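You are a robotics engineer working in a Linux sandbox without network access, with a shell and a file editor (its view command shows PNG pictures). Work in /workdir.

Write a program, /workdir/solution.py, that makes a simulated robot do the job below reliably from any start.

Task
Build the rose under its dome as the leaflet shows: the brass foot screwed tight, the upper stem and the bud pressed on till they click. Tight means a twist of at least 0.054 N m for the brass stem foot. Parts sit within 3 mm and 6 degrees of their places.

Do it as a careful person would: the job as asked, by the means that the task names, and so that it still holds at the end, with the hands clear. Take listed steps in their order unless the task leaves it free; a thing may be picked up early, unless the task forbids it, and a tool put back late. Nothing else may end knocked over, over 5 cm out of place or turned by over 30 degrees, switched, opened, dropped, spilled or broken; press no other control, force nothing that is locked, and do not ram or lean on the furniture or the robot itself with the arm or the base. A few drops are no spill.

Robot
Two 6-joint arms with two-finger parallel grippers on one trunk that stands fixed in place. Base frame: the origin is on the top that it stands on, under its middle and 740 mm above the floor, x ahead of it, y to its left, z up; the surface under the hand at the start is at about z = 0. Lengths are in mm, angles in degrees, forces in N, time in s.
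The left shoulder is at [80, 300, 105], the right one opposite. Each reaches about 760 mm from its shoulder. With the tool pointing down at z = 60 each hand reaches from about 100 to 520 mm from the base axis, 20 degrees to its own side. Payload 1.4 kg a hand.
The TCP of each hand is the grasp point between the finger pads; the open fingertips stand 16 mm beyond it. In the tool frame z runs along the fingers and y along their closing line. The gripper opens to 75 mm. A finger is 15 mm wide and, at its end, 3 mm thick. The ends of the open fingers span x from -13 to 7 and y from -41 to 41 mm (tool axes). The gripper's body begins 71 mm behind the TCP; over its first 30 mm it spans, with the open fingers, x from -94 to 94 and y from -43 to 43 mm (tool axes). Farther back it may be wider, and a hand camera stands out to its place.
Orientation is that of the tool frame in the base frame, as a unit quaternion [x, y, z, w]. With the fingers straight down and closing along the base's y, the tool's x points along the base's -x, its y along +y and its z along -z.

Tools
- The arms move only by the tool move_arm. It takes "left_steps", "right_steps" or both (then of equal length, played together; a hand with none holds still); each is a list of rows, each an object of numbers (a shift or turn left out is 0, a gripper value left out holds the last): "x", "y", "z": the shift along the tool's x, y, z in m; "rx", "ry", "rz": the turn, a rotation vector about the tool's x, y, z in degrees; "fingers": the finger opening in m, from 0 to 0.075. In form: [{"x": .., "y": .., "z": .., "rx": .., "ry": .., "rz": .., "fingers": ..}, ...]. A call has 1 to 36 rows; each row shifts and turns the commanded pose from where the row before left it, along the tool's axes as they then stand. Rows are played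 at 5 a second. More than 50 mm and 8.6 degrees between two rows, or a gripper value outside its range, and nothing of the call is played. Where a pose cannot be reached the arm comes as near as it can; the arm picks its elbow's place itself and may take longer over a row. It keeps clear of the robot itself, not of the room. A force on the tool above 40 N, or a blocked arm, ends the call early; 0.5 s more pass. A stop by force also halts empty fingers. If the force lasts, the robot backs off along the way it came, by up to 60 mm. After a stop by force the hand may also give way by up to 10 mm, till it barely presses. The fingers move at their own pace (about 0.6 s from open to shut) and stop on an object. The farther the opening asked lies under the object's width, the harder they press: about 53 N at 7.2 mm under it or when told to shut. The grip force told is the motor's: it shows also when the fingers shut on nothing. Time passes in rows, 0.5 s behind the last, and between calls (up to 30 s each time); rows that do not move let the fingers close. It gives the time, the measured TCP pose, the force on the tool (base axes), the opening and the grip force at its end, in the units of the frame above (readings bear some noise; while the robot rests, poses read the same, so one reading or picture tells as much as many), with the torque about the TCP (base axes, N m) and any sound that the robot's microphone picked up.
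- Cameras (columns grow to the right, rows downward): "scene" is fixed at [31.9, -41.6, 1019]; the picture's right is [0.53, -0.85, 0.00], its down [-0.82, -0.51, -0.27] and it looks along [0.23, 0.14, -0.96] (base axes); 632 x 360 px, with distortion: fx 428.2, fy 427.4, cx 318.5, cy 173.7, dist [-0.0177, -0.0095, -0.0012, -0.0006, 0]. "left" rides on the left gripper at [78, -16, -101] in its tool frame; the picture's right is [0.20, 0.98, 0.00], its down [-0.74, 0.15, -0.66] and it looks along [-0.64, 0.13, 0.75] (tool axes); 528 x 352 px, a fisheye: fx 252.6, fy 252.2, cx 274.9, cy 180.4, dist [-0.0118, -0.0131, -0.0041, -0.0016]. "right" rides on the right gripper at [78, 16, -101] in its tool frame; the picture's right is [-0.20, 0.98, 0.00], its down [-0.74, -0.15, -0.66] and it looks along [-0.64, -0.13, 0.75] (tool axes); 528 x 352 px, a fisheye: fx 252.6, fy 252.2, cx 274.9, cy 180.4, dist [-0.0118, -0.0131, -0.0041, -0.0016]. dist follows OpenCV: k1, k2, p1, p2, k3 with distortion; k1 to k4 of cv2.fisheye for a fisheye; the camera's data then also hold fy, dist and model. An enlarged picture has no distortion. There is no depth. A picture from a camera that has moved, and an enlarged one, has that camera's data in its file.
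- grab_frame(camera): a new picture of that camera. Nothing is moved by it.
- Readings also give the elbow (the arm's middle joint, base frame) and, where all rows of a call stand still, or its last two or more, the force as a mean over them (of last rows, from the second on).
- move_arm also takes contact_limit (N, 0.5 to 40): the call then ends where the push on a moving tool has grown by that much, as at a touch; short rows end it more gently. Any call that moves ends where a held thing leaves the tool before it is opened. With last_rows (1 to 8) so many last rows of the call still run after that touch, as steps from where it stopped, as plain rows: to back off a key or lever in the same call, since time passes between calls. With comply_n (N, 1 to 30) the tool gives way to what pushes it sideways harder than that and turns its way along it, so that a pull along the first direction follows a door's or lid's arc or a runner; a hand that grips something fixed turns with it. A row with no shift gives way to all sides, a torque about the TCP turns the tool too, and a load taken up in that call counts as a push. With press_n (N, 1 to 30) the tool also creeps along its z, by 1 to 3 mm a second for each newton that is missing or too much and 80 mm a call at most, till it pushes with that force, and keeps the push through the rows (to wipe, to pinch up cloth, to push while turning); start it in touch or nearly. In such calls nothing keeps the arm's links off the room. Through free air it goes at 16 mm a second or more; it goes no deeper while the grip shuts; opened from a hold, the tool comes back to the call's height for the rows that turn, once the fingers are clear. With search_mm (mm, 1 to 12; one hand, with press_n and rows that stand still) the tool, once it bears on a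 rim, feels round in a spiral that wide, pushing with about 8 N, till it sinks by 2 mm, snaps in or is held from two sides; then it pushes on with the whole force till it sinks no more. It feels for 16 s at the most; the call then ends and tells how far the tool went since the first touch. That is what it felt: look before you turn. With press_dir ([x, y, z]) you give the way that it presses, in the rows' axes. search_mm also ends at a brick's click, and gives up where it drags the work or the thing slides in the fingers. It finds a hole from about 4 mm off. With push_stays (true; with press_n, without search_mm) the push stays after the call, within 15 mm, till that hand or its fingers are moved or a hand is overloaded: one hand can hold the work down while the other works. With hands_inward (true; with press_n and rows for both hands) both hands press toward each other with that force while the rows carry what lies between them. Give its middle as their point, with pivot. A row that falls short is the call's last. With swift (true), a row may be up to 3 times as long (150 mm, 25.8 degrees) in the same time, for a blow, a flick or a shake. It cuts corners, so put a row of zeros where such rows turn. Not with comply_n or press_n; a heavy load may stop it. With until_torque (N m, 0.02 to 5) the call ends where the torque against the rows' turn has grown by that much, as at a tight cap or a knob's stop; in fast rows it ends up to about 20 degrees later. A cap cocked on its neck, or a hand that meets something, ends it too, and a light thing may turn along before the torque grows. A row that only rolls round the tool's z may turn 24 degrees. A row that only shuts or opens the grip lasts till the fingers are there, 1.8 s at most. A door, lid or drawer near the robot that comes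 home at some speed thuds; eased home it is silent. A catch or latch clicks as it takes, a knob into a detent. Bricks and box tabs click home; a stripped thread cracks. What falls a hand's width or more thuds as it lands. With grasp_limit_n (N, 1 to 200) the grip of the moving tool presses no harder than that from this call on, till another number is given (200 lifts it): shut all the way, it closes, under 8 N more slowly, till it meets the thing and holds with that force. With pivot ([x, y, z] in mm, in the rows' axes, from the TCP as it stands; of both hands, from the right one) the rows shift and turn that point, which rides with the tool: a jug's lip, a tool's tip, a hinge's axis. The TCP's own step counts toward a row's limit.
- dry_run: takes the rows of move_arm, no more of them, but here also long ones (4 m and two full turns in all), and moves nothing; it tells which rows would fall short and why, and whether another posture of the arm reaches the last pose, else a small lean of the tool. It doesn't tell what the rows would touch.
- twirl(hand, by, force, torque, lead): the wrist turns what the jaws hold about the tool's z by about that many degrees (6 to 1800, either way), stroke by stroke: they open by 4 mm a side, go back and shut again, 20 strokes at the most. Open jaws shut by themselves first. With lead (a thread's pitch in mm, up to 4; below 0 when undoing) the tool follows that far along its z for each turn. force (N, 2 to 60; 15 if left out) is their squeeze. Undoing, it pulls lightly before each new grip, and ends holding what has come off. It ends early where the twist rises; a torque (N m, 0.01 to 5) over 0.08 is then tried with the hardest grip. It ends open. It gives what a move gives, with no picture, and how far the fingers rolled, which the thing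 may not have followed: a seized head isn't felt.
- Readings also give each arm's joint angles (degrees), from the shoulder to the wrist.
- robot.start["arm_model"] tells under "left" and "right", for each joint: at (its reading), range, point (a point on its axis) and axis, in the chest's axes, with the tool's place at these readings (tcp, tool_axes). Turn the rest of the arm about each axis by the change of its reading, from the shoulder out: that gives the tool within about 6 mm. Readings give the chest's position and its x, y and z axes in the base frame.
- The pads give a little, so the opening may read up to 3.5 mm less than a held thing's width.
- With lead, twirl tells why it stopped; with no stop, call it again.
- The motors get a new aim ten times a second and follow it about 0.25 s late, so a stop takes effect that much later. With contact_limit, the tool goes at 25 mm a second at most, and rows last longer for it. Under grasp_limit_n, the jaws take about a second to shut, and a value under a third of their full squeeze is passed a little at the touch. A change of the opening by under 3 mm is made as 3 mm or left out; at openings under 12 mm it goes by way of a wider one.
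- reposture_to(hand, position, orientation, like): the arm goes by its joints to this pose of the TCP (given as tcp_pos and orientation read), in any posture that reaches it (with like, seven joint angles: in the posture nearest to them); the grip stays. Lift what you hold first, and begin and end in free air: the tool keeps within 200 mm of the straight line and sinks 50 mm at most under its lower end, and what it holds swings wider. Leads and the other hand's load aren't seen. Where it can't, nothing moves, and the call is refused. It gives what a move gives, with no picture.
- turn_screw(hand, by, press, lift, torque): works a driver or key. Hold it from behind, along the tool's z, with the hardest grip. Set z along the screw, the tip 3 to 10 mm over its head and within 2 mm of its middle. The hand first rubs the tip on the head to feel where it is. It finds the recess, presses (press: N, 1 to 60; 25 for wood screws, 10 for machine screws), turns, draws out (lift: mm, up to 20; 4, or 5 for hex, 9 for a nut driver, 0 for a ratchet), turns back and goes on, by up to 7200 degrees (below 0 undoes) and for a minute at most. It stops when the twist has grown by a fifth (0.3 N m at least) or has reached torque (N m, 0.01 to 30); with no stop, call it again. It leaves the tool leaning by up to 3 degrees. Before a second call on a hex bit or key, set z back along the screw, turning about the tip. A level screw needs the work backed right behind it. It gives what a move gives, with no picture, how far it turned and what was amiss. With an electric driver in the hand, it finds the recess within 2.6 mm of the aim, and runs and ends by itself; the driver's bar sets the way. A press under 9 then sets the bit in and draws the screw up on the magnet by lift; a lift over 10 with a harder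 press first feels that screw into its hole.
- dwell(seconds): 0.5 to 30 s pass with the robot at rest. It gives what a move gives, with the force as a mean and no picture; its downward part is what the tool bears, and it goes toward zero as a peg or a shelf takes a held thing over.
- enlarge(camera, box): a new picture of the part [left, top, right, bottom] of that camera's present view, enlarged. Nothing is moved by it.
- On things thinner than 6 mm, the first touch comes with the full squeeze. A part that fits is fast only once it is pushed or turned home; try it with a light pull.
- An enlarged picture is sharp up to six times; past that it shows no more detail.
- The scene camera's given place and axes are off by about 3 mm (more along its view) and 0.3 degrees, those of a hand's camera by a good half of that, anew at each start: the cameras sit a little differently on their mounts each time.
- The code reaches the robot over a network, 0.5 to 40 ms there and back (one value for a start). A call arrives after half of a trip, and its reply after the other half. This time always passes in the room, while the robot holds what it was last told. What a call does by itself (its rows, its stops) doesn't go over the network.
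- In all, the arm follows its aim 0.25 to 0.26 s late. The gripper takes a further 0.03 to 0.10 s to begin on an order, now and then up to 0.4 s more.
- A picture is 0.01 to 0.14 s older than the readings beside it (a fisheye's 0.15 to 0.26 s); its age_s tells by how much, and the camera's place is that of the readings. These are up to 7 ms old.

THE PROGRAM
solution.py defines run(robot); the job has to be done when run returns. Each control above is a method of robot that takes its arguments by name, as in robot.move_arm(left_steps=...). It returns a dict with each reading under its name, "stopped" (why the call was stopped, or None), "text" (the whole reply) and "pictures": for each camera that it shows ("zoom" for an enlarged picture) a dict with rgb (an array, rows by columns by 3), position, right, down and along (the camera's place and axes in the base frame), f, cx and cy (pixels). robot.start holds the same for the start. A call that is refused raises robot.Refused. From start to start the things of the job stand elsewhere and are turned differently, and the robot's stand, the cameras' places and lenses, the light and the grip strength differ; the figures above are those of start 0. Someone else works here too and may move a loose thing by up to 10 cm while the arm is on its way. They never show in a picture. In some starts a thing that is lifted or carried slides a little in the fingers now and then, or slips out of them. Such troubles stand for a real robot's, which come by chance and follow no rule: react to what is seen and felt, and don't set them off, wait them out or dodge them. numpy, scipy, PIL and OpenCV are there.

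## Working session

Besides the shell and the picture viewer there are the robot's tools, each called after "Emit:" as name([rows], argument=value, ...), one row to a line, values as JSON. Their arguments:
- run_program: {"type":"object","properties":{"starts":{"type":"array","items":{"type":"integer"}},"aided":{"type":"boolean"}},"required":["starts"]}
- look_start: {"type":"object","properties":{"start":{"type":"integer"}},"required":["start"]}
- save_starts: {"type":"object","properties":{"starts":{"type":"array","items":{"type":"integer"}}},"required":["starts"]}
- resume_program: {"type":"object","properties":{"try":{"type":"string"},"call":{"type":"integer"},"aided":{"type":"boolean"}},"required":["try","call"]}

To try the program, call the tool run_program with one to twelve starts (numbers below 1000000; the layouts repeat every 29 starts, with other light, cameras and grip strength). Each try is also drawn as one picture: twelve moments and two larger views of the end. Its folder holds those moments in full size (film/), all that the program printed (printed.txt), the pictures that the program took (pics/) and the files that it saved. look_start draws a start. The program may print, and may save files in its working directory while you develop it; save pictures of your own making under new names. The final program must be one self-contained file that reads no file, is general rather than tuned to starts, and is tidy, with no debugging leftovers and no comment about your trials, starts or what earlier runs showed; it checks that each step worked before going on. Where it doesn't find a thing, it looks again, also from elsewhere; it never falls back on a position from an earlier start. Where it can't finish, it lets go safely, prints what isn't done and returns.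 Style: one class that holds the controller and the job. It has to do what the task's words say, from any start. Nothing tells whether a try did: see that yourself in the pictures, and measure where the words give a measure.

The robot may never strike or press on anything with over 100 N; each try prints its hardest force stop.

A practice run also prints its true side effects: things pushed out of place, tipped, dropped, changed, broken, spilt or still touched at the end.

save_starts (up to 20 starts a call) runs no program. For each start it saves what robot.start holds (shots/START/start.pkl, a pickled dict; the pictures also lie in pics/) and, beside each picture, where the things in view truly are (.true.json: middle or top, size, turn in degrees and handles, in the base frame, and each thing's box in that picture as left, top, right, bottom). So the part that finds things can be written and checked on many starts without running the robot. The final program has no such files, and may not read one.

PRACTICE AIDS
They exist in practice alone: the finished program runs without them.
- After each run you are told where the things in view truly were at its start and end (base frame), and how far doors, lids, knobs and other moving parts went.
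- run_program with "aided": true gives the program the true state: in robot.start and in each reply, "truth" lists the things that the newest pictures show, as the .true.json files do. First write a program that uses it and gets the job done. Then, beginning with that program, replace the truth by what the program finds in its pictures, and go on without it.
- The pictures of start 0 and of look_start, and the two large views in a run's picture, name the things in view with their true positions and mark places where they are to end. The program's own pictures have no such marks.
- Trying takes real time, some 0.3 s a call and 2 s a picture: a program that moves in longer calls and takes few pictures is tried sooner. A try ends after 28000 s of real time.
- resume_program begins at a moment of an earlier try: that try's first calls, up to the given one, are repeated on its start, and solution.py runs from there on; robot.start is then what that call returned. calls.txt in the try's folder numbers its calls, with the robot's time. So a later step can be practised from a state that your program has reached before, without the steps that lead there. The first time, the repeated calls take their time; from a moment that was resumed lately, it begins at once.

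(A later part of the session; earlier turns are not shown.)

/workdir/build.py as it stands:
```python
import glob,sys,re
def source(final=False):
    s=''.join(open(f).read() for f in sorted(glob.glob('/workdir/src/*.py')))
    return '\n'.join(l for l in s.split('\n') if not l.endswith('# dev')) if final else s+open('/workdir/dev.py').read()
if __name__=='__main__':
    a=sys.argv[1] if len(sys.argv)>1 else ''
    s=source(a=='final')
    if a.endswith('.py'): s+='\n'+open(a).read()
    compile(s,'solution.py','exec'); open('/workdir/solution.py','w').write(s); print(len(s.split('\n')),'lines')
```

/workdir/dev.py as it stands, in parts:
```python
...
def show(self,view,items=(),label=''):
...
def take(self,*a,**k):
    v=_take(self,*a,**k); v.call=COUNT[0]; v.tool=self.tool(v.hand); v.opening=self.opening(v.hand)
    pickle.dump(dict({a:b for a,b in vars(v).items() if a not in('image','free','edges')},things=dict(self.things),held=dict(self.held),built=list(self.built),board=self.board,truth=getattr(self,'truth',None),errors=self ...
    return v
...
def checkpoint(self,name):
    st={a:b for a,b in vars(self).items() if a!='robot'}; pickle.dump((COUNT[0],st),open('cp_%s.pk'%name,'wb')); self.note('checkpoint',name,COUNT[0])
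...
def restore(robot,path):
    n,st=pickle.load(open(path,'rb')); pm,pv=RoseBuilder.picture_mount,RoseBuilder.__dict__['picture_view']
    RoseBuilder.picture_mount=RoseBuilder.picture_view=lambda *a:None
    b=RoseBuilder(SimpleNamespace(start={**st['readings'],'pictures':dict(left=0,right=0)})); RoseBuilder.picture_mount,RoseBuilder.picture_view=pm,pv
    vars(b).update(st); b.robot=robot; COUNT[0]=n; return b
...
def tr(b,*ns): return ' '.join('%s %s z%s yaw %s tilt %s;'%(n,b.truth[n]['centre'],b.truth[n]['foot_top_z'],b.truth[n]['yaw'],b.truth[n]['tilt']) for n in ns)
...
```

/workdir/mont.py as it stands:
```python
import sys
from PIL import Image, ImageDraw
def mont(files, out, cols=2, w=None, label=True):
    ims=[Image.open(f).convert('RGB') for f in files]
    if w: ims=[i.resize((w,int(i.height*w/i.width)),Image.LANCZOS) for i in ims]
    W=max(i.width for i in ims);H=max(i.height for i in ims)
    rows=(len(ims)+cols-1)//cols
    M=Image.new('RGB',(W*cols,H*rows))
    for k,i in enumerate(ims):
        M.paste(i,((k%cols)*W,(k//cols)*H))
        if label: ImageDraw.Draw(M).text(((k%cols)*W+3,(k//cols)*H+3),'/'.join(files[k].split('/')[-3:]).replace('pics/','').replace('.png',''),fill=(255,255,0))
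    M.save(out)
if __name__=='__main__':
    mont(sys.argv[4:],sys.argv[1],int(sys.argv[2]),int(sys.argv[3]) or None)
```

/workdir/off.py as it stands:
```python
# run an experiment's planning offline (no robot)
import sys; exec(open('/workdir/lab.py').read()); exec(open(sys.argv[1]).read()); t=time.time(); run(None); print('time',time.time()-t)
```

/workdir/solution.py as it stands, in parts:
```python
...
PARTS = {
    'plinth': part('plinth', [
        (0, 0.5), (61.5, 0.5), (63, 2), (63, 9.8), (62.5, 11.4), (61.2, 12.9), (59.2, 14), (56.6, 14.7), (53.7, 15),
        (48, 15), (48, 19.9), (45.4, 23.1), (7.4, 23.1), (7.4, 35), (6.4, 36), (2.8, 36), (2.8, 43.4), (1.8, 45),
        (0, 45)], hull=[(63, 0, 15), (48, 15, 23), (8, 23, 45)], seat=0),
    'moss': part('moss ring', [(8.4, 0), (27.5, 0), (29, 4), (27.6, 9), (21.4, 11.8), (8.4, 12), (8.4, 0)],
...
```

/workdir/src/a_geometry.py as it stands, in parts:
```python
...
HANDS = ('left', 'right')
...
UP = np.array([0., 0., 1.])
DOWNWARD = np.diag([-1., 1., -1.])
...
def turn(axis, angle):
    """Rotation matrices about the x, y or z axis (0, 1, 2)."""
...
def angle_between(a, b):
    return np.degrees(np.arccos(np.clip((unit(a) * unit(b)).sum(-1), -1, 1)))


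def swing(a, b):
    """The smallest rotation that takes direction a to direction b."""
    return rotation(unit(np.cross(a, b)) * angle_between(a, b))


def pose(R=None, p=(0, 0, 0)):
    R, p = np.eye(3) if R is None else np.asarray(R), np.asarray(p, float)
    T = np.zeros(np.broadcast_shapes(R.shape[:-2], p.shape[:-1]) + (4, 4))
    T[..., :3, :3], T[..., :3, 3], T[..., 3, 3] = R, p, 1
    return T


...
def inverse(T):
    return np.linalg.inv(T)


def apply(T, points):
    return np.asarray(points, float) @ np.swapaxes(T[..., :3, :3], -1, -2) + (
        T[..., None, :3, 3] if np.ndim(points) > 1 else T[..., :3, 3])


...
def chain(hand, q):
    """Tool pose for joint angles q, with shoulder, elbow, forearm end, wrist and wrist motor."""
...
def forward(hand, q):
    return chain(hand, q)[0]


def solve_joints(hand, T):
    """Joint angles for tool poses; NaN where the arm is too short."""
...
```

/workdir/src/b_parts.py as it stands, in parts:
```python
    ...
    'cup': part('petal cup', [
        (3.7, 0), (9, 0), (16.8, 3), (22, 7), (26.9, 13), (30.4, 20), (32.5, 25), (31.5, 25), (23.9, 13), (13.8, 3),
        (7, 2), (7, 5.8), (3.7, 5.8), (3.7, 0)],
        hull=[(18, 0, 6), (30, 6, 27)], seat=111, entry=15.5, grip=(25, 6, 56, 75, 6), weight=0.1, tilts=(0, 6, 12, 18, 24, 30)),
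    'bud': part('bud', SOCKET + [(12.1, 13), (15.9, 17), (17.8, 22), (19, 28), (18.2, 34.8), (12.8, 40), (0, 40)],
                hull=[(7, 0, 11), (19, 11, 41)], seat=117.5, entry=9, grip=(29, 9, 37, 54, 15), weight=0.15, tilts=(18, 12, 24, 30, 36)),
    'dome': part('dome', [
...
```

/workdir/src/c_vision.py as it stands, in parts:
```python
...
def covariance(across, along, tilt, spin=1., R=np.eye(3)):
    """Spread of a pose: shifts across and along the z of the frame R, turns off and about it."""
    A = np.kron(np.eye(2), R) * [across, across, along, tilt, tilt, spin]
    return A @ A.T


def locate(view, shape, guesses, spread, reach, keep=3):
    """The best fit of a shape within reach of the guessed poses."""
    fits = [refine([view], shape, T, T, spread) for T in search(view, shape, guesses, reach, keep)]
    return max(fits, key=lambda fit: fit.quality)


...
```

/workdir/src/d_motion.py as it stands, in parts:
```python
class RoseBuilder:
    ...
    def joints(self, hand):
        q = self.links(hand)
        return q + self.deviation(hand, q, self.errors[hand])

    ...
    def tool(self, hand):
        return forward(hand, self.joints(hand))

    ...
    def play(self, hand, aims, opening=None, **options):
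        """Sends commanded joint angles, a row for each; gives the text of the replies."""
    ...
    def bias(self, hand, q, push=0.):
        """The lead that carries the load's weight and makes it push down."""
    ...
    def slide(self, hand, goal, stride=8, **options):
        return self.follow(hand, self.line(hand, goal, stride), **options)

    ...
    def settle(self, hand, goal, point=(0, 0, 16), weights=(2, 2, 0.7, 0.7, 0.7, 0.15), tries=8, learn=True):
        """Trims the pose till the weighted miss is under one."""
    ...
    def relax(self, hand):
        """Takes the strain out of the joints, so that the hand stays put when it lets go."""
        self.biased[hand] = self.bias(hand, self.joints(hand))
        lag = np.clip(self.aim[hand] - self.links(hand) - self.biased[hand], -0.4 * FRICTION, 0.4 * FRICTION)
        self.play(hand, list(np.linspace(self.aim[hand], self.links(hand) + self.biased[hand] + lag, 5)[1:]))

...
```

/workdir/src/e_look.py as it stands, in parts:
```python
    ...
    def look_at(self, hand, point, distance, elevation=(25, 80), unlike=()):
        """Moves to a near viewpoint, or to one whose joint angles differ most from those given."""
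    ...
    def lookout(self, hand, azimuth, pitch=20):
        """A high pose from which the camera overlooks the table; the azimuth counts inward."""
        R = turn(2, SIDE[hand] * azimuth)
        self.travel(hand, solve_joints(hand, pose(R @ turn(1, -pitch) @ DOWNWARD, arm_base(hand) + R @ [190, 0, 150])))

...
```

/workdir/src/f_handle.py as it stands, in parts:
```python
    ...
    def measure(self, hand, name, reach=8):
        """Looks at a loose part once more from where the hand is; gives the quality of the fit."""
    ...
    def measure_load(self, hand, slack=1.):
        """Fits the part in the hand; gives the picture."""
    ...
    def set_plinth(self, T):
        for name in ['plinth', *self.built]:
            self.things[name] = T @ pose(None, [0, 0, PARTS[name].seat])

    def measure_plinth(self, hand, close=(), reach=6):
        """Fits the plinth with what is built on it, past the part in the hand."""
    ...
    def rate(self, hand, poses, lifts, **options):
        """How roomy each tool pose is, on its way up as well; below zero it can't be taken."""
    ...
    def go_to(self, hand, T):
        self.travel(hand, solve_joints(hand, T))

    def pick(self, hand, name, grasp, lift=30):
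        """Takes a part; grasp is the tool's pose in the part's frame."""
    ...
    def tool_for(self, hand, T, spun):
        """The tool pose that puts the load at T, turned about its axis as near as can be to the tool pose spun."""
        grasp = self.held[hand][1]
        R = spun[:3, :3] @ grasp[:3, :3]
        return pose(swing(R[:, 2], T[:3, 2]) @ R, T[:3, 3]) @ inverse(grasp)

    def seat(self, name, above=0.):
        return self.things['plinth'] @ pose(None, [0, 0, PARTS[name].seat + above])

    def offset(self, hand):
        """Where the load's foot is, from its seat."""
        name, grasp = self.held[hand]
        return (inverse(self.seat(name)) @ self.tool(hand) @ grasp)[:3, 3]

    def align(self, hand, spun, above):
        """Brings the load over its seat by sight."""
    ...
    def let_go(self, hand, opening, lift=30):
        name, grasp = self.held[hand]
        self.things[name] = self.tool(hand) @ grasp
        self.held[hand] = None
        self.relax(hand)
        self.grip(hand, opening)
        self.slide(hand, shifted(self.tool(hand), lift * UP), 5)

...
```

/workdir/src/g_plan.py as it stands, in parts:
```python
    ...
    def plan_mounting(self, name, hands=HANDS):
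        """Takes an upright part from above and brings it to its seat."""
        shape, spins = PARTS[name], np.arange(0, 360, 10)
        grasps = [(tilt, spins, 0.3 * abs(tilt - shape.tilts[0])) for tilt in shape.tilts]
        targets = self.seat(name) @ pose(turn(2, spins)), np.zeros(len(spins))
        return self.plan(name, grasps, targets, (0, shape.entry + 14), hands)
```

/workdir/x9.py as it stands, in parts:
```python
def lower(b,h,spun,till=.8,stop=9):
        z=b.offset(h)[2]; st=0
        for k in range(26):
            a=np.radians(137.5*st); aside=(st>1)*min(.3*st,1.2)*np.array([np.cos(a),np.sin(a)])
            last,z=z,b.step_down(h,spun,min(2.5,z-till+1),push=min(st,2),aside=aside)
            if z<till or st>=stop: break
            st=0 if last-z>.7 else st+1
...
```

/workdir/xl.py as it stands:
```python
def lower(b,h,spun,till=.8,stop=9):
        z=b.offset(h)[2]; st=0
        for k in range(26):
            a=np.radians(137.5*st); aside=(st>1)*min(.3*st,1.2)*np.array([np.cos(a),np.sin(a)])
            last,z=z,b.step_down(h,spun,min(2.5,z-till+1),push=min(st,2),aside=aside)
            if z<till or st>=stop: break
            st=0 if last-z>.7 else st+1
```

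View /workdir/tmp/m1.png

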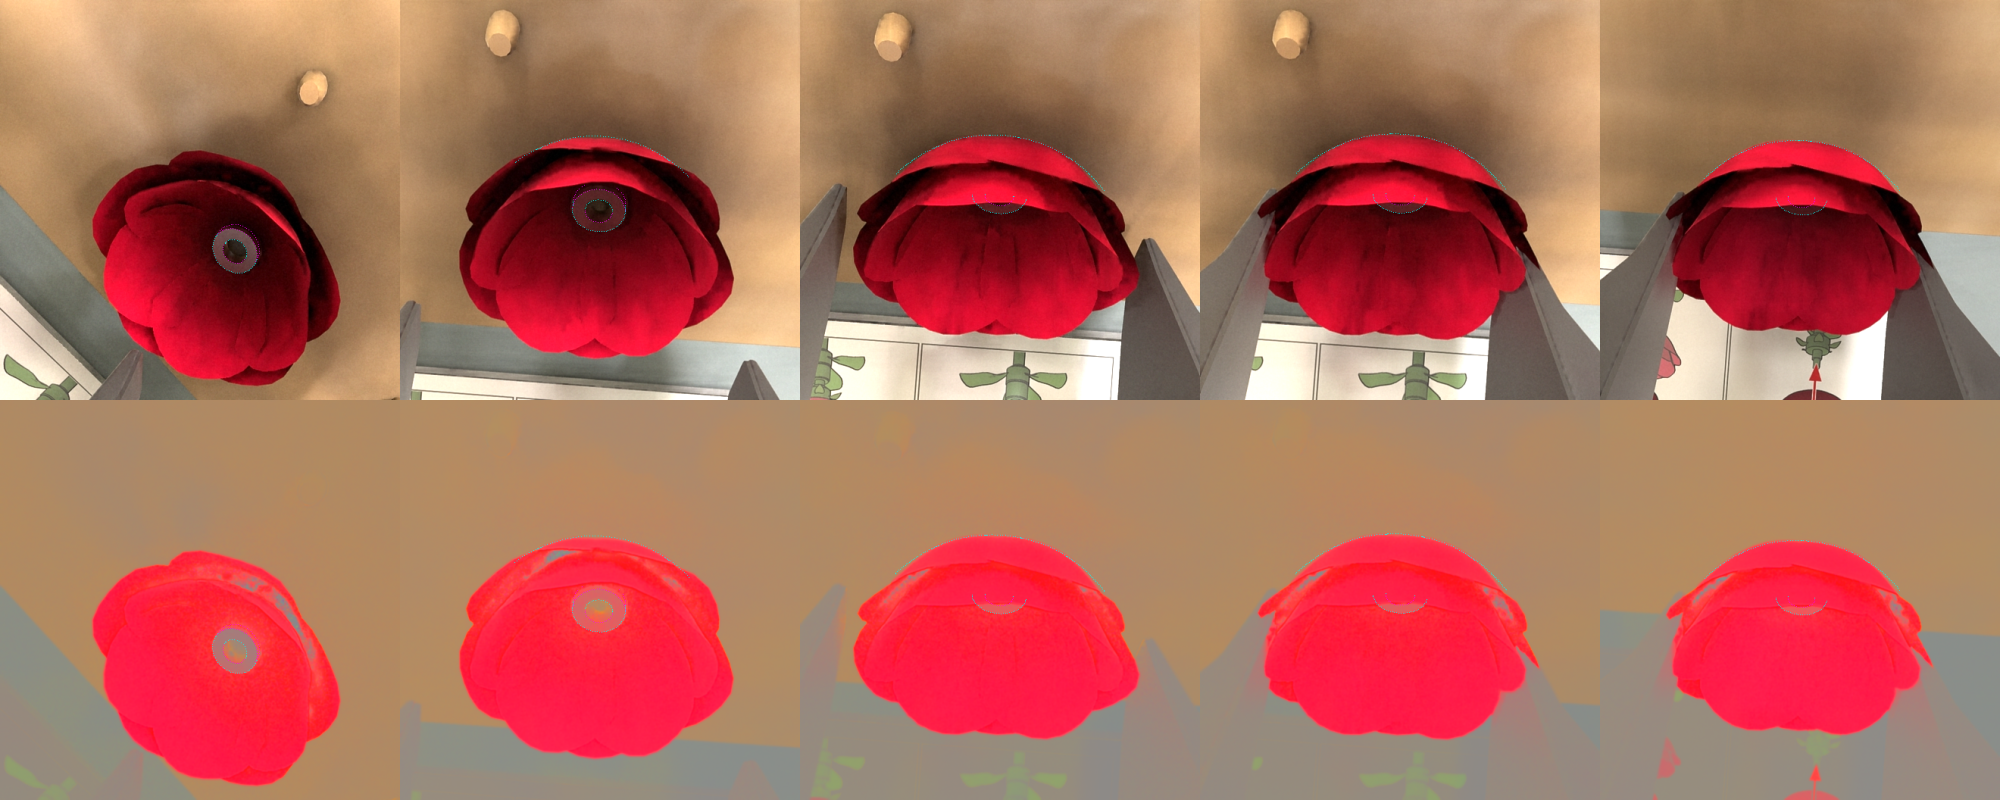

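```bash
cd /workdir; python - <<'E'
p='/workdir/src/b_parts.py'; s=open(p).read()
s=s.replace("""        (3.7, 0), (9, 0), (16.8, 3), (22, 7), (26.9, 13), (30.4, 20), (32.5, 25), (31.5, 25), (23.9, 13), (13.8, 3),
        (7, 2), (7, 5.8), (3.7, 5.8), (3.7, 0)],
        hull=[(18, 0, 6), (30, 6, 27)], seat=111, entry=15.5, grip=(25, 6, 56, 75, 6), weight=0.1, tilts=(0, 6, 12, 18, 24, 30)),""",
"""        (3.7, 0), (9, 0), (13, 1.3), (16.8, 3), (19.5, 4.8), (22, 7), (24.6, 9.8), (26.9, 13), (28.8, 16.4),
        (30.4, 20), (32, 24), (24, 27), (22, 17.1), (7, 2.9), (7, 5.8), (3.7, 5.8), (3.7, 0)], regular=17,
        hull=[(18, 0, 6), (30, 6, 27)], seat=111, entry=15.5, grip=(25, 6, 58, 75, 6), weight=0.1, tilts=(0, 6, 12, 18, 24, 30)),""")
s=s.replace("""                hull=[(7, 0, 11), (19, 11, 41)], seat=117.5""","""                regular=30, hull=[(7, 0, 11), (19, 11, 41)], seat=117.5""")
open(p,'w').write(s)
E
cat xl.py > x9.py; cat >> x9.py <<'E'
def run(robot):
    b=restore(robot,'/workdir/runs/034_start9/cp_cupheld.pk'); n='cup'; h='left'
    try:
        G=b.held[h][1].copy(); G[:3,3]=[7.9,-.4,29.2]; G[:3,:3]=swing(G[:3,2],[-.31,0,-.95])@G[:3,:3]; b.held[h]=n,G
        spins=np.arange(0,360,10); P=b.seat(n)@pose(turn(2,spins))@inverse(G); s=b.rate(h,P,(0,30),opening=75,load=None); spun=P[s.argmax()]
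        b.go_to(h,b.tool_for(h,b.seat(n,30),spun)); b.align(h,spun,20); b.checkpoint('over')
        lower(b,h,spun,-1,4); b.measure_plinth(h,[b.measure_load(h,.5)]); print(b.offset(h),tr(b,n))
        b.let_go(h,75); b.measure(h,n,3); print((inverse(b.seat(n))@b.things[n])[:3,3],tr(b,n,'plinth')); b.built.append(n); b.set_plinth(b.things['plinth']); b.checkpoint('cup')
        n='bud'; p=b.plan_mounting(n); h=p.hand
        b.pick(h,n,p.grasp); b.go_to(h,b.tool_for(h,b.seat(n,40),p.tool)); b.align(h,p.tool,30); b.align(h,p.tool,14); b.checkpoint('budover')
        lower(b,h,p.tool,.5,2); print(tr(b,n)); b.checkpoint('onpin')
    except Exception: traceback.print_exc(file=sys.stdout)
E
python build.py x9.py
```

```text
1335 lines
```

Emit:
resume_program(try="034_start9", call=485, aided=true)

```text
start 9: the program ran to its end; ended at 1233 s after 38 calls; force stops 0; side effects: none; picture: runs/035_start9/film.png
truly, at the start (base frame, mm): round plinth middle [310.0, 50.0, 32.0], turned -90.0 degrees; moss ring middle [269.0, 157.0, 15.0], turned -178.0 degrees; leaf trio middle [240.0, 292.0, 16.0], turned -165.0 degrees; petal cup middle [416.0, 207.0, 23.0], turned 75.0 degrees; clear dome middle [412.0, -85.0, 100.0], turned -90.0 degrees; brass stem foot middle [292.0, -71.0, 16.0], turned 132.0 degrees; upper stem middle [234.0, -138.0, 17.0], turned -164.0 degrees; inner bud middle [334.0, 282.0, 29.0], turned -89.0 degrees; rose dome board middle [340.0, 50.0, 9.0], turned -90.0 degrees; rose dome leaflet middle [607.0, 55.0, 133.0], turned -91.0 degrees; kraft stock box middle [688.0, 404.0, 23.0], turned -88.0 degrees; kraft stock box middle [688.0, 496.0, 23.0], turned -94.0 degrees; kraft stock box middle [688.0, 588.0, 23.0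], turned -87.0 degrees
truly, at the end (base frame, mm): round plinth middle [311.0, 49.0, 32.0], turned -91.0 degrees; moss ring middle [310.0, 50.0, 38.0], turned 169.0 degrees; leaf trio middle [308.0, 57.0, 88.0], turned 114.0 degrees; petal cup middle [310.0, 49.0, 133.0], turned 44.0 degrees; clear dome middle [412.0, -85.0, 100.0], turned -90.0 degrees; brass stem foot middle [311.0, 49.0, 73.0], turned 101.0 degrees; upper stem middle [311.0, 49.0, 114.0], turned -135.0 degrees; inner bud middle [334.0, 282.0, 29.0], turned -89.0 degrees; rose dome board middle [340.0, 50.0, 9.0], turned -90.0 degrees; rose dome leaflet middle [607.0, 55.0, 133.0], turned -91.0 degrees
488  1163 offset cup [-0.18 -1.77 28.98] 0.93
495  1175 offset cup [ 0.63  0.28 19.41] 0.42
501  1185 offset cup [-0.06  0.15 20.09] 0.33
502  1189   down cup push 0 [-0.2   0.55 18.76] ft [-0.5, 2.1, -0.3] w 57.70
503  1191   down cup push 0 [-0.29 -0.33 17.06] ft [-1.1, 1.8, -0.5] w 57.70
504  1194   down cup push 0 [-0.06  0.11 14.74] ft [0.1, -0.4, 0.8] w 57.70
505  1196   down cup push 0 [ 0.42 -0.37 12.96] ft [3.8, -2.6, 2.6] w 57.70
506  1199   down cup push 0 [ 0.08 -0.24 11.16] ft [0.4, 0.9, 0.9] w 57.70
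507  1201   down cup push 0 [-0.28 -0.24  9.29] ft [-0.4, 0.3, 1.8] w 57.70
508  1204   down cup push 0 [-0.49 -0.2   7.82] ft [-0.1, 0.6, 1.4] w 57.70
509  1206   down cup push 0 [-0.01 -0.59  5.16] ft [3.0, -5.1, 1.9] w 57.70
510  1209   down cup push 0 [ 0.31 -1.    4.88] ft [-0.8, 0.0, 1.9] w 57.70
511  1212   down cup push 1 [ 0.71 -0.68  4.65] ft [-0.2, 0.1, 2.1] w 57.70
512  1214   down cup push 2 [ 0.55 -0.37 -0.38] ft [0.5, -0.9, 1.3] w 57.70
513  1217   down cup push 0 [ 0.24 -0.04 -0.77] ft [1.8, -1.7, 1.6] w 57.70
514  1219   down cup push 1 [ 0.2  -0.31 -0.55] ft [-0.6, -1.2, 4.8] w 57.70
515  1222   down cup push 2 [ 0.15 -0.58 -0.79] ft [-1.3, 0.2, 3.9] w 57.70
516  1224   down cup push 2 [ 1.08 -0.39 -0.99] ft [-1.4, -0.6, 5.4] w 57.70
517  1227   down cup push 2 [ 0.82 -0.59 -0.76] ft [-2.0, 1.4, 3.6] w 57.70
[ 0.71 -0.39 -0.95] cup [310.0, 49.0, 133.0] z[120.0, 147.0] yaw 44.0 tilt 0;
[ 0.69  0.27 -1.2 ] cup [310.0, 49.0, 133.0] z[120.0, 147.0] yaw 44.0 tilt 0; plinth [311.0, 49.0, 32.0] z[9.0, 54.0] yaw -91.0 tilt 0;
523  1233 plan bud None
Traceback (most recent call last):
  File "solution.py", line 1331, in run
    n='bud'; p=b.plan_mounting(n); h=p.hand
                                     ^^^^^^
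AttributeError: 'NoneType' object has no attribute 'hand'
```

```bash
cd /workdir; grep checkpoint runs/035_start9/dev.log; python - <<'E'
p='/workdir/src/b_parts.py'; s=open(p).read()
s=s.replace("hull=[(18, 0, 6), (30, 6, 27)], seat=111","hull=[(18, 0, 6), (29, 6, 26)], seat=111")
s=s.replace("grip=(29, 9, 37, 54, 15)","grip=(29.5, 12, 37, 50, 30)")
open(p,'w').write(s)
E
cat xl.py > x9.py; cat >> x9.py <<'E'
def run(robot):
    b=restore(robot,'/workdir/runs/035_start9/cp_cup.pk')
    try:
        n='bud'; p=b.plan_mounting(n); h=p.hand
        if not robot: return
        b.pick(h,n,p.grasp); b.go_to(h,b.tool_for(h,b.seat(n,40),p.tool)); b.align(h,p.tool,30); b.align(h,p.tool,14); b.checkpoint('budover')
        lower(b,h,p.tool,.5,2); print(tr(b,n)); b.checkpoint('onpin')
        b.relax(h); q=b.joints(h); a0=b.aim[h]-b.biased[h]; f0=0
        for f in (10,15,20,25,30,35):
            t=b.play(h,[a0+b.bias(h,q,x) for x in list(np.linspace(f0,f,5)[1:])+[f]*2]); f0=f
            b.take(h); print(f,'snap' in t,b.readings[h+'_ft_force'],b.offset(h),tr(b,n,'plinth'))
            if 'snap' in t: break
        b.play(h,[a0+b.bias(h,q,x) for x in np.linspace(f0,0,8)]);  b.relax(h)
        b.measure_plinth(h,[b.measure_load(h,.5)]); print(b.offset(h))
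        b.let_go(h,50); b.measure(h,n,3); print((inverse(b.seat(n))@b.things[n])[:3,3],tr(b,n,'plinth')); b.built.append(n); b.set_plinth(b.things['plinth']); b.checkpoint('bud')
    except Exception: traceback.print_exc(file=sys.stdout)
E
python off.py x9.py; python build.py x9.py
```

```text
501  1185 checkpoint over 501
523  1233 checkpoint cup 523
523  1233 plan bud ('left', np.float64(13.7), 'tilt 18 pick 29.5 place 23.6 pen 0.0', array([314.48,  53.43, 126.62]), array([0.01, 0.  , 1.  ]))
time 0.024723529815673828
1339 lines
```

Emit:
resume_program(try="035_start9", call=523, aided=true)

```text
start 9: the program ran to its end; ended at 1328 s after 58 calls; force stops 0; side effects: none; picture: runs/036_start9/film.png
truly, at the start (base frame, mm): round plinth middle [310.0, 50.0, 32.0], turned -90.0 degrees; moss ring middle [269.0, 157.0, 15.0], turned -178.0 degrees; leaf trio middle [240.0, 292.0, 16.0], turned -165.0 degrees; petal cup middle [416.0, 207.0, 23.0], turned 75.0 degrees; clear dome middle [412.0, -85.0, 100.0], turned -90.0 degrees; brass stem foot middle [292.0, -71.0, 16.0], turned 132.0 degrees; upper stem middle [234.0, -138.0, 17.0], turned -164.0 degrees; inner bud middle [334.0, 282.0, 29.0], turned -89.0 degrees; rose dome board middle [340.0, 50.0, 9.0], turned -90.0 degrees; rose dome leaflet middle [607.0, 55.0, 133.0], turned -91.0 degrees; kraft stock box middle [688.0, 404.0, 23.0], turned -88.0 degrees; kraft stock box middle [688.0, 496.0, 23.0], turned -94.0 degrees; kraft stock box middle [688.0, 588.0, 23.0], turned -87.0 degrees
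truly, at the end (base frame, mm): round plinth middle [311.0, 49.0, 32.0], turned -91.0 degrees; moss ring middle [310.0, 50.0, 38.0], turned 169.0 degrees; leaf trio middle [308.0, 57.0, 88.0], turned 114.0 degrees; petal cup middle [310.0, 49.0, 133.0], turned 44.0 degrees; clear dome middle [412.0, -85.0, 100.0], turned -90.0 degrees; brass stem foot middle [311.0, 49.0, 73.0], turned 101.0 degrees; upper stem middle [311.0, 49.0, 114.0], turned -135.0 degrees; inner bud middle [311.0, 49.0, 147.0], turned -128.0 degrees; rose dome board middle [340.0, 50.0, 9.0], turned -90.0 degrees; rose dome leaflet middle [607.0, 55.0, 133.0], turned -91.0 degrees
523  1233 plan bud ('left', np.float64(13.7), 'tilt 18 pick 29.5 place 23.6 pen 0.0', array([314.48,  53.43, 126.62]), array([0.01, 0.  , 1.  ]))
532  1253 gripped bud 36.40 26.10 miss [-0.53 -0.05 -0.12]
538  1265 offset bud [-1.78  1.35 40.51] 0.60
544  1275 offset bud [-0.07  0.01 29.3 ] 0.46
546  1275 offset bud [-0.23  0.14 29.4 ] 0.49
550  1281 offset bud [ 0.7   0.26 12.95] 0.16
554  1286 offset bud [ 0.22 -0.09 13.34] 0.35
555  1290   down bud push 0 [-0.58 -0.65 10.47] ft [0.0, -1.1, 0.4] w 36.40
556  1292   down bud push 0 [-0.02  0.23  9.16] ft [-0.5, -1.1, 1.8] w 36.40
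557  1294   down bud push 0 [-0.52  0.28  7.17] ft [-3.0, 1.6, 0.7] w 36.40
558  1297   down bud push 0 [-1.08  0.98  5.84] ft [0.5, -2.3, 4.1] w 36.40
559  1300   down bud push 0 [-1.27  1.44  3.25] ft [2.4, -3.9, 2.2] w 36.40
560  1302   down bud push 0 [-1.52  1.03  2.88] ft [-2.5, 0.2, 1.4] w 36.40
561  1305   down bud push 1 [-1.26  1.03  2.81] ft [-2.5, 2.0, 1.8] w 36.40
562  1307   down bud push 2 [-1.32  0.7   2.64] ft [-3.2, 2.3, 2.4] w 36.40
bud [311.0, 49.0, 148.0] z[127.0, 168.0] yaw -128.0 tilt 0;
10 False [-0.6, 0.0, 9.6] [-1.73 -0.14  2.02] bud [311.0, 49.0, 148.0] z[127.0, 168.0] yaw -128.0 tilt 0; plinth [311.0, 49.0, 32.0] z[9.0, 54.0] yaw -91.0 tilt 0;
15 False [-0.3, 0.1, 14.8] [-0.72  1.38  1.42] bud [311.0, 49.0, 148.0] z[127.0, 168.0] yaw -128.0 tilt 0; plinth [311.0, 49.0, 32.0] z[9.0, 54.0] yaw -91.0 tilt 0;
20 True [-0.2, 0.6, 18.1] [-1.38  1.45 -0.17] bud [311.0, 49.0, 147.0] z[126.0, 167.0] yaw -128.0 tilt 0; plinth [311.0, 49.0, 32.0] z[9.0, 54.0] yaw -91.0 tilt 0;
[-1.66  0.86  2.05]
[-1.23  0.56  2.21] bud [311.0, 49.0, 147.0] z[126.0, 167.0] yaw -128.0 tilt 0; plinth [311.0, 49.0, 32.0] z[9.0, 54.0] yaw -91.0 tilt 0;
```

```bash
cd /workdir; grep -E "TEXT|load|checkpoint|measure" runs/036_start9/dev.log | cut -c1-200; ls runs/036_start9/v0*.jpg | wc -l; python mont.py tmp/m1.png 4 400 $(ls runs/036_start9/v0*.jpg | sed -n '1,3p;16,20p')
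```

```text
526  1241 measure bud 0.52 [334.15 288.04  10.36] [0.02 0.02 1.  ] shift [0.15 6.04 1.36]
528  1244 measure bud 0.48 [334.1  288.17   9.92] [0.02 0.01 1.  ] shift [-0.05  0.14 -0.43]
534  1256 load bud 0.64 [ 8.87 -0.21 40.87] [-0.29 -0.   -0.96] shift [-0.09 -0.26  0.63]
537  1265 load bud 0.62 [ 9.4  -0.28 40.04] [-0.3  -0.   -0.96] shift [ 0.53 -0.07 -0.83]
543  1275 load bud 0.68 [ 9.4  -0.32 40.  ] [-0.3   0.   -0.96] shift [-0.01 -0.03 -0.04]
545  1275 load bud 0.70 [ 9.43 -0.34 39.92] [-0.3   0.   -0.96] shift [ 0.03 -0.02 -0.08]
549  1281 load bud 0.61 [ 9.27 -0.29 40.03] [-0.29  0.   -0.96] shift [-0.16  0.05  0.12]
553  1286 load bud 0.63 [ 9.33 -0.31 39.86] [-0.29 -0.   -0.96] shift [ 0.06 -0.02 -0.17]
554  1286 checkpoint budover 554
562  1307 checkpoint onpin 562
570  1316 TEXT move_arm heard: snap
576  1321 load bud 0.59 [ 9.23 -0.67 39.63] [-0.28  0.01 -0.96] shift [-0.1  -0.35 -0.23]
581  1328 measure bud 0.49 [312.35  53.52 128.7 ] [0.04 0.01 1.  ] shift [ 0.43 -0.3   0.16]
581  1328 checkpoint bud 581
22
```

View /workdir/tmp/m1.png

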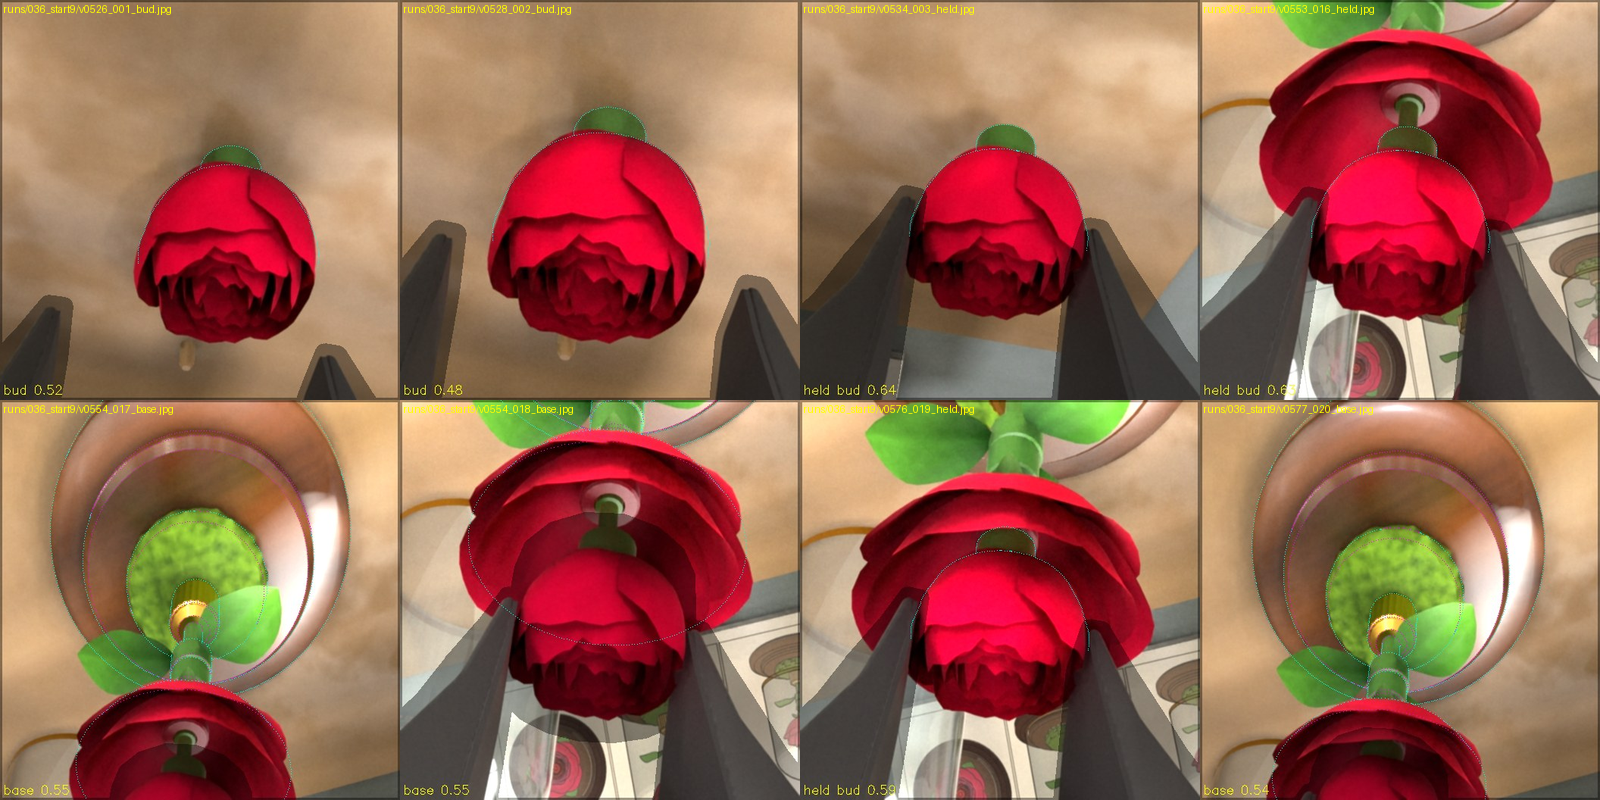

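```bash
cd /workdir
cat xl.py > x9.py; cat >> x9.py <<'E'
def watch(b,h,o):
    n,G=b.held[h]; T=b.tool(h)@G; v=b.take(o,apply(T,[0,0,70]),115)
    f=locate(v,PARTS[n],[T],covariance(6,4,2),10); b.show(v,[(PARTS[n],f.pose)],'dome %.2f'%f.quality); b.held[h]=n,inverse(b.tool(h))@f.pose
    b.measure_plinth(o); print('watch %.2f'%f.quality,f.pose[:3,3]-T[:3,3],'offset',b.offset(h),f.pose[:3,2],tr(b,n))
def run(robot):
    b=restore(robot,'/workdir/runs/036_start9/cp_bud.pk')
    try:
        n='dome'; PARTS[n].entry=150; p=b.plan_mounting(n); h=p.hand; o=HANDS[h=='left']
        if not robot: return
        b.lookout('left',0,30)
        b.pick(h,n,p.grasp); print(b.readings[h+'_ft_force'],tr(b,n)); b.checkpoint('domeheld')
        b.go_to(h,b.tool_for(h,b.seat(n,165),p.tool))
        b.look_at(o,apply(b.seat(n),[0,0,110]),(260,330),(10,40)); b.checkpoint('over')
        for z in (160,160,100,50,20,12):
            watch(b,h,o); goal=b.tool_for(h,b.seat(n,z),p.tool); b.slide(h,goal,4); b.settle(h,goal,b.held[h][1][:3,3],(1.2,1.2,.3,1,1,.1)); print('  at',b.offset(h))
        watch(b,h,o); lower(b,h,p.tool,0,3); watch(b,h,o)
        b.let_go(h,44); b.take(o); print(tr(b,n,'plinth'))
    except Exception: traceback.print_exc(file=sys.stdout)
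E
python off.py x9.py; python build.py x9.py
```

```text
581  1328 plan dome ('left', np.float64(11.5), 'tilt 53 pick 28.7 place 29.2 pen 0.0', array([312.64,  52.81,  23.98]), array([0.01, 0.  , 1.  ]))
time 0.04970192909240723
1341 lines
```

Emit:
resume_program(try="036_start9", call=581, aided=true)

```text
start 9: the program ran to its end; ended at 1509 s after 87 calls; force stops 0; side effects: none; picture: runs/037_start9/film.png
truly, at the start (base frame, mm): round plinth middle [310.0, 50.0, 32.0], turned -90.0 degrees; moss ring middle [269.0, 157.0, 15.0], turned -178.0 degrees; leaf trio middle [240.0, 292.0, 16.0], turned -165.0 degrees; petal cup middle [416.0, 207.0, 23.0], turned 75.0 degrees; clear dome middle [412.0, -85.0, 100.0], turned -90.0 degrees; brass stem foot middle [292.0, -71.0, 16.0], turned 132.0 degrees; upper stem middle [234.0, -138.0, 17.0], turned -164.0 degrees; inner bud middle [334.0, 282.0, 29.0], turned -89.0 degrees; rose dome board middle [340.0, 50.0, 9.0], turned -90.0 degrees; rose dome leaflet middle [607.0, 55.0, 133.0], turned -91.0 degrees; kraft stock box middle [688.0, 404.0, 23.0], turned -88.0 degrees; kraft stock box middle [688.0, 496.0, 23.0], turned -94.0 degrees; kraft stock box middle [688.0, 588.0, 23.0], turned -87.0 degrees
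truly, at the end (base frame, mm): round plinth middle [311.0, 49.0, 32.0], turned -91.0 degrees; moss ring middle [311.0, 49.0, 38.0], turned 168.0 degrees; leaf trio middle [309.0, 56.0, 88.0], turned 113.0 degrees; petal cup middle [311.0, 49.0, 133.0], turned 44.0 degrees; clear dome middle [313.0, 49.0, 115.0], turned -87.0 degrees; brass stem foot middle [311.0, 49.0, 73.0], turned 100.0 degrees; upper stem middle [311.0, 49.0, 114.0], turned -136.0 degrees; inner bud middle [311.0, 49.0, 147.0], turned -129.0 degrees; rose dome board middle [340.0, 50.0, 9.0], turned -90.0 degrees; rose dome leaflet middle [607.0, 55.0, 133.0], turned -91.0 degrees
581  1328 plan dome ('left', np.float64(11.5), 'tilt 53 pick 28.7 place 29.2 pen 0.0', array([312.64,  52.81,  23.98]), array([0.01, 0.  , 1.  ]))
594  1361 gripped dome 22.70 51.60 miss [ 0.3  -0.13  1.58]
[-2.4, 3.2, -4.8] dome [408.0, -80.0, 123.0] z[30.0, 215.0] yaw -90.0 tilt 2;
watch 0.63 [-11.46   7.12  -4.03] offset [-11.87   9.49 159.11] [ 0.07 -0.03  1.  ] dome [303.0, 54.0, 275.0] z[180.0, 371.0] yaw -88.0 tilt 4;
  at [ -0.02   0.78 157.27]
watch 0.63 [-0.46  0.27 -0.01] offset [ -0.51   1.13 157.19] [ 0.01 -0.01  1.  ] dome [309.0, 48.0, 274.0] z[182.0, 365.0] yaw -88.0 tilt 1;
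  at [  0.73   0.16 160.85]
watch 0.62 [ 0.05  0.07 -0.1 ] offset [  0.85   0.23 160.88] [0. 0. 1.] dome [309.0, 47.0, 277.0] z[186.0, 369.0] yaw -88.0 tilt 1;
  at [-0.    0.59 99.33]
watch 0.66 [-2.22 -3.01  4.11] offset [ -2.21  -2.42 103.39] [-0. -0.  1.] dome [310.0, 48.0, 216.0] z[125.0, 307.0] yaw -88.0 tilt 1;
  at [-0.43  0.84 49.37]
watch 0.63 [ 1.03 -0.63 -0.53] offset [-0.04  0.65 48.72] [0.01 0.01 1.  ] dome [312.0, 51.0, 162.0] z[71.0, 252.0] yaw -88.0 tilt 0;
  at [ 0.15 -1.06 19.84]
watch 0.62 [ 0.64  0.52 -0.89] offset [ 1.23 -0.69 19.9 ] [0. 0. 1.] dome [312.0, 49.0, 133.0] z[41.0, 225.0] yaw -88.0 tilt 1;
  at [ 0.16 -0.61 11.96]
watch 0.57 [-0.06  0.19  0.01] offset [-0.07 -0.43 11.64] [0. 0. 1.] dome [311.0, 49.0, 125.0] z[33.0, 217.0] yaw -88.0 tilt 1;
655  1485   down dome push 0 [-0.3   0.41  7.26] ft [-0.2, 1.4, -0.5] w 22.40
656  1487   down dome push 0 [-0.45 -2.15  4.87] ft [1.1, 2.0, 0.3] w 22.40
657  1490   down dome push 0 [-0.52 -0.82  3.23] ft [1.8, -0.7, 1.2] w 22.40
658  1492   down dome push 0 [-0.93 -1.93  1.94] ft [-0.4, 3.1, 0.4] w 22.40
659  1495   down dome push 0 [-0.35 -2.31  1.97] ft [-0.5, 2.8, 1.7] w 22.40
660  1497   down dome push 1 [ 0.82 -1.58  1.45] ft [-1.1, 0.0, 3.1] w 22.40
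661  1500   down dome push 2 [ 1.01 -2.32  1.62] ft [-2.0, -0.7, 2.4] w 22.40
662  1502   down dome push 2 [ 2.1  -1.57  2.15] ft [-0.7, 1.3, 1.1] w 22.40
watch 0.61 [-1.43 -0.79  0.51] offset [-0.08 -2.07  2.7 ] [ 0. -0.  1.] dome [313.0, 48.0, 115.0] z[24.0, 206.0] yaw -88.0 tilt 0;
dome [313.0, 49.0, 115.0] z[24.0, 205.0] yaw -87.0 tilt 0; plinth [311.0, 49.0, 32.0] z[9.0, 54.0] yaw -91.0 tilt 0;
```

```bash
cd /workdir; grep -E "TEXT|load|checkpoint|measure|base" runs/037_start9/dev.log | cut -c1-200; ls runs/037_start9/v0*.jpg | wc -l; python mont.py tmp/m1.png 4 400 $(ls runs/037_start9/v0*.jpg | sed -n '1,5p;10,11p;18,19p') runs/037_start9/film/11*
```

```text
585  1342 measure dome 0.65 [413.56 -78.71  10.21] [ 0.01 -0.01  1.  ] shift [1.56 6.29 1.21]
587  1345 measure dome 0.67 [416.13 -78.77  11.29] [ 0. -0.  1.] shift [ 2.57 -0.06  1.08]
596  1364 load dome 0.64 [140.02  -0.11 108.88] [-0.81 -0.   -0.59] shift [ 0.5  -0.25 -0.08]
596  1364 checkpoint domeheld 596
598  1374 checkpoint over 598
600  1374 base 0.60 [312.58  53.31   8.59] [0. 0. 1.] shift [ 0.07  0.52 -0.38]
611  1396 base 0.60 [312.55  53.27   8.66] [0. 0. 1.] shift [-0.03 -0.04  0.06]
616  1403 base 0.61 [312.52  53.14   8.53] [0. 0. 1.] shift [-0.03 -0.13 -0.13]
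622  1416 base 0.57 [312.58  53.11   8.58] [0. 0. 1.] shift [ 0.05 -0.04  0.05]
633  1439 base 0.55 [313.22  52.68   8.71] [0. 0. 1.] shift [ 0.64 -0.42  0.13]
644  1462 base 0.51 [312.72  52.79   7.75] [0. 0. 1.] shift [-0.5   0.11 -0.95]
654  1482 base 0.51 [312.9   52.83   8.08] [0. 0. 1.] shift [0.18 0.04 0.33]
664  1502 base 0.51 [313.64  52.53   8.04] [0. 0. 1.] shift [ 0.74 -0.3  -0.04]
19
```

View /workdir/tmp/m1.png

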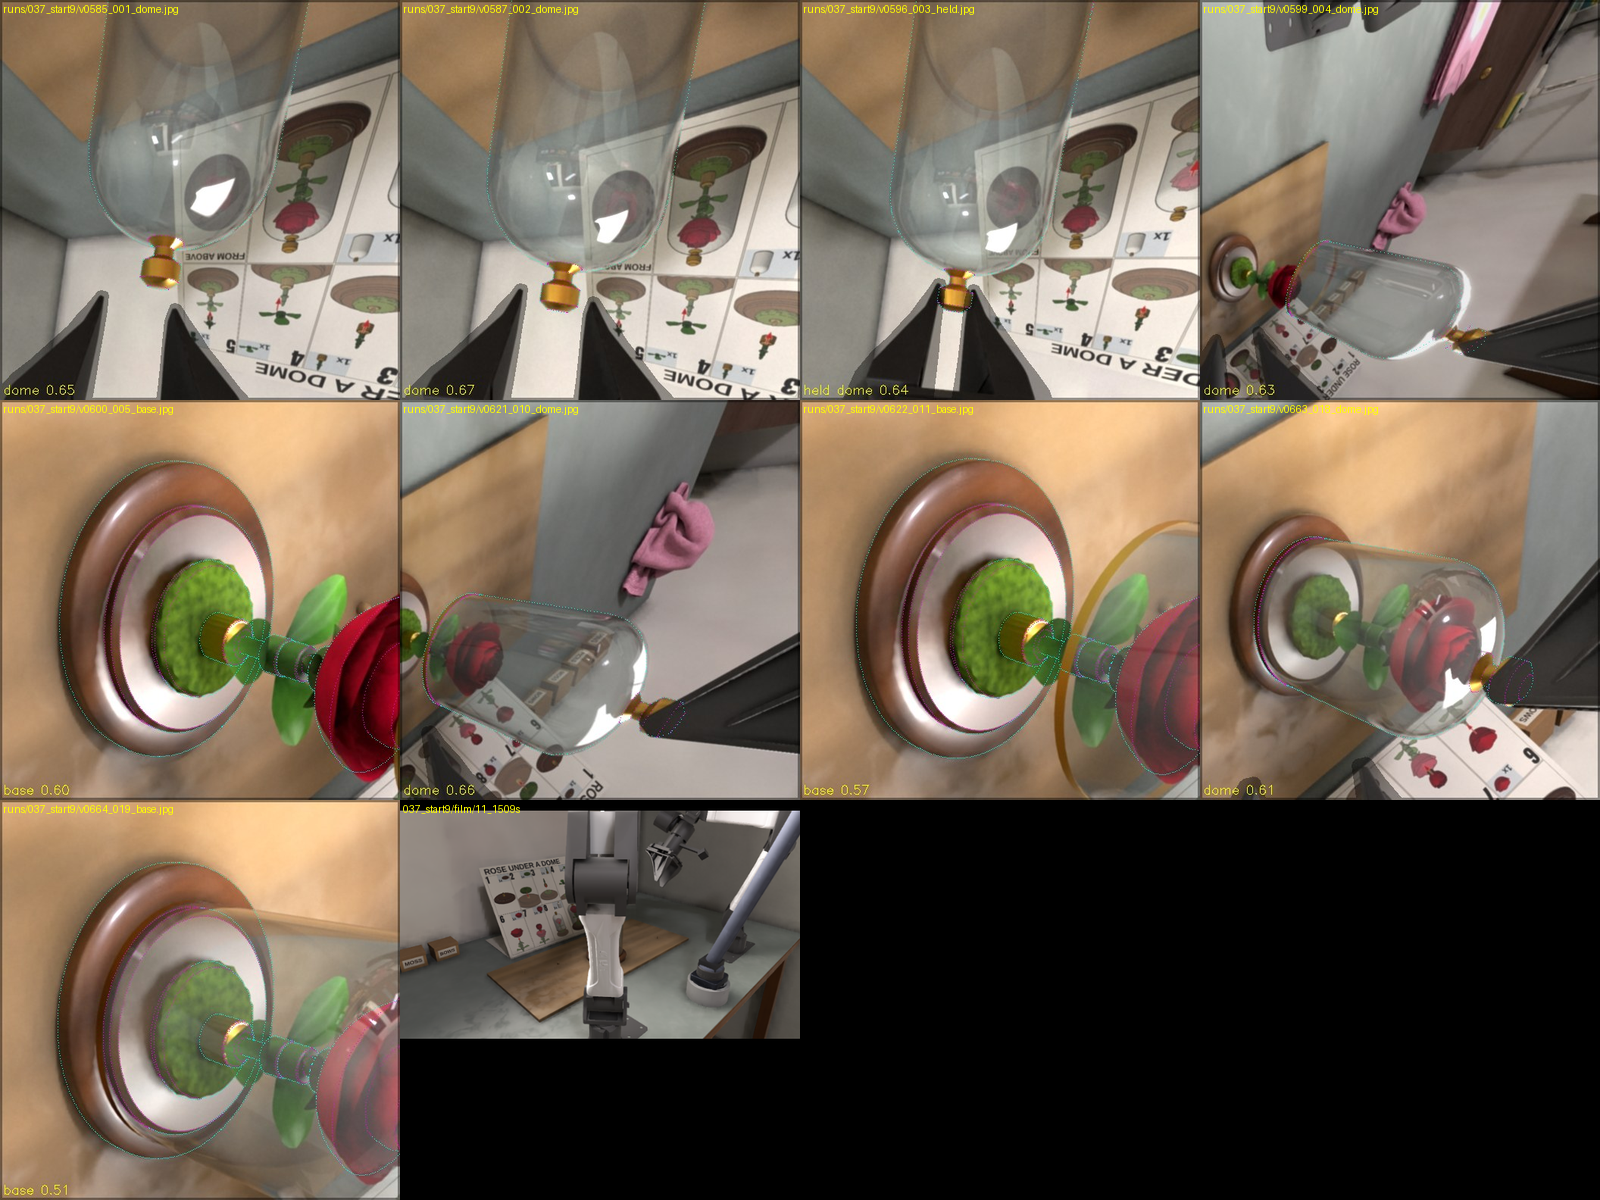

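```bash
cd /workdir
python - <<'E'
exec(open('/workdir/lab.py').read())
for q in ([0,-27,95,82,90,0],[0,-25,92,83,90,0],[0,-20,88,83,90,0],[0,-15,85,83,90,0],[0,-25,88,83,90,0],[0,-30,90,83,90,0],[0,-20,90,83,90,0]):
    T=forward('left',np.array(q,float)); print(q,T[:3,3]-[60,300,0],'pitch',angle_between(T[:3,2],-UP).round(),'cam',apply(T,[78,-16,-101])-[60,300,0],chain('left',np.array(q,float))[1][3]-[60,300,0])
print(solve_joints('left',pose(turn(1,-20)@DOWNWARD,[250,300,255])))
E
```

```text
[0, -27, 95, 82, 90, 0] [186.93   0.   257.44] pitch 30.0 cam [ 68.88 -16.   305.91] [141.88   0.   423.46]
[0, -25, 92, 83, 90, 0] [192.6    0.   265.03] pitch 30.0 cam [ 74.55 -16.   313.5 ] [147.56   0.   431.05]
[0, -20, 88, 83, 90, 0] [212.46   0.   268.9 ] pitch 29.0 cam [ 95.27 -16.   319.42] [170.31   0.   435.68]
[0, -15, 85, 83, 90, 0] [231.31   0.   266.01] pitch 27.0 cam [115.96 -16.   320.59] [195.02   0.   434.16]
[0, -25, 88, 83, 90, 0] [197.44   0.   285.05] pitch 34.0 cam [ 76.29 -16.   325.16] [140.92   0.   447.52]
[0, -30, 90, 83, 90, 0] [179.71   0.   289.62] pitch 37.0 cam [ 56.64 -16.   323.34] [114.77   0.   448.91]
[0, -20, 90, 83, 90, 0] [209.35   0.   259.08] pitch 27.0 cam [ 93.99 -16.   313.66] [173.05   0.   427.23]
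[ -0.   -17.85  87.99  89.86  90.     0.  ]
```

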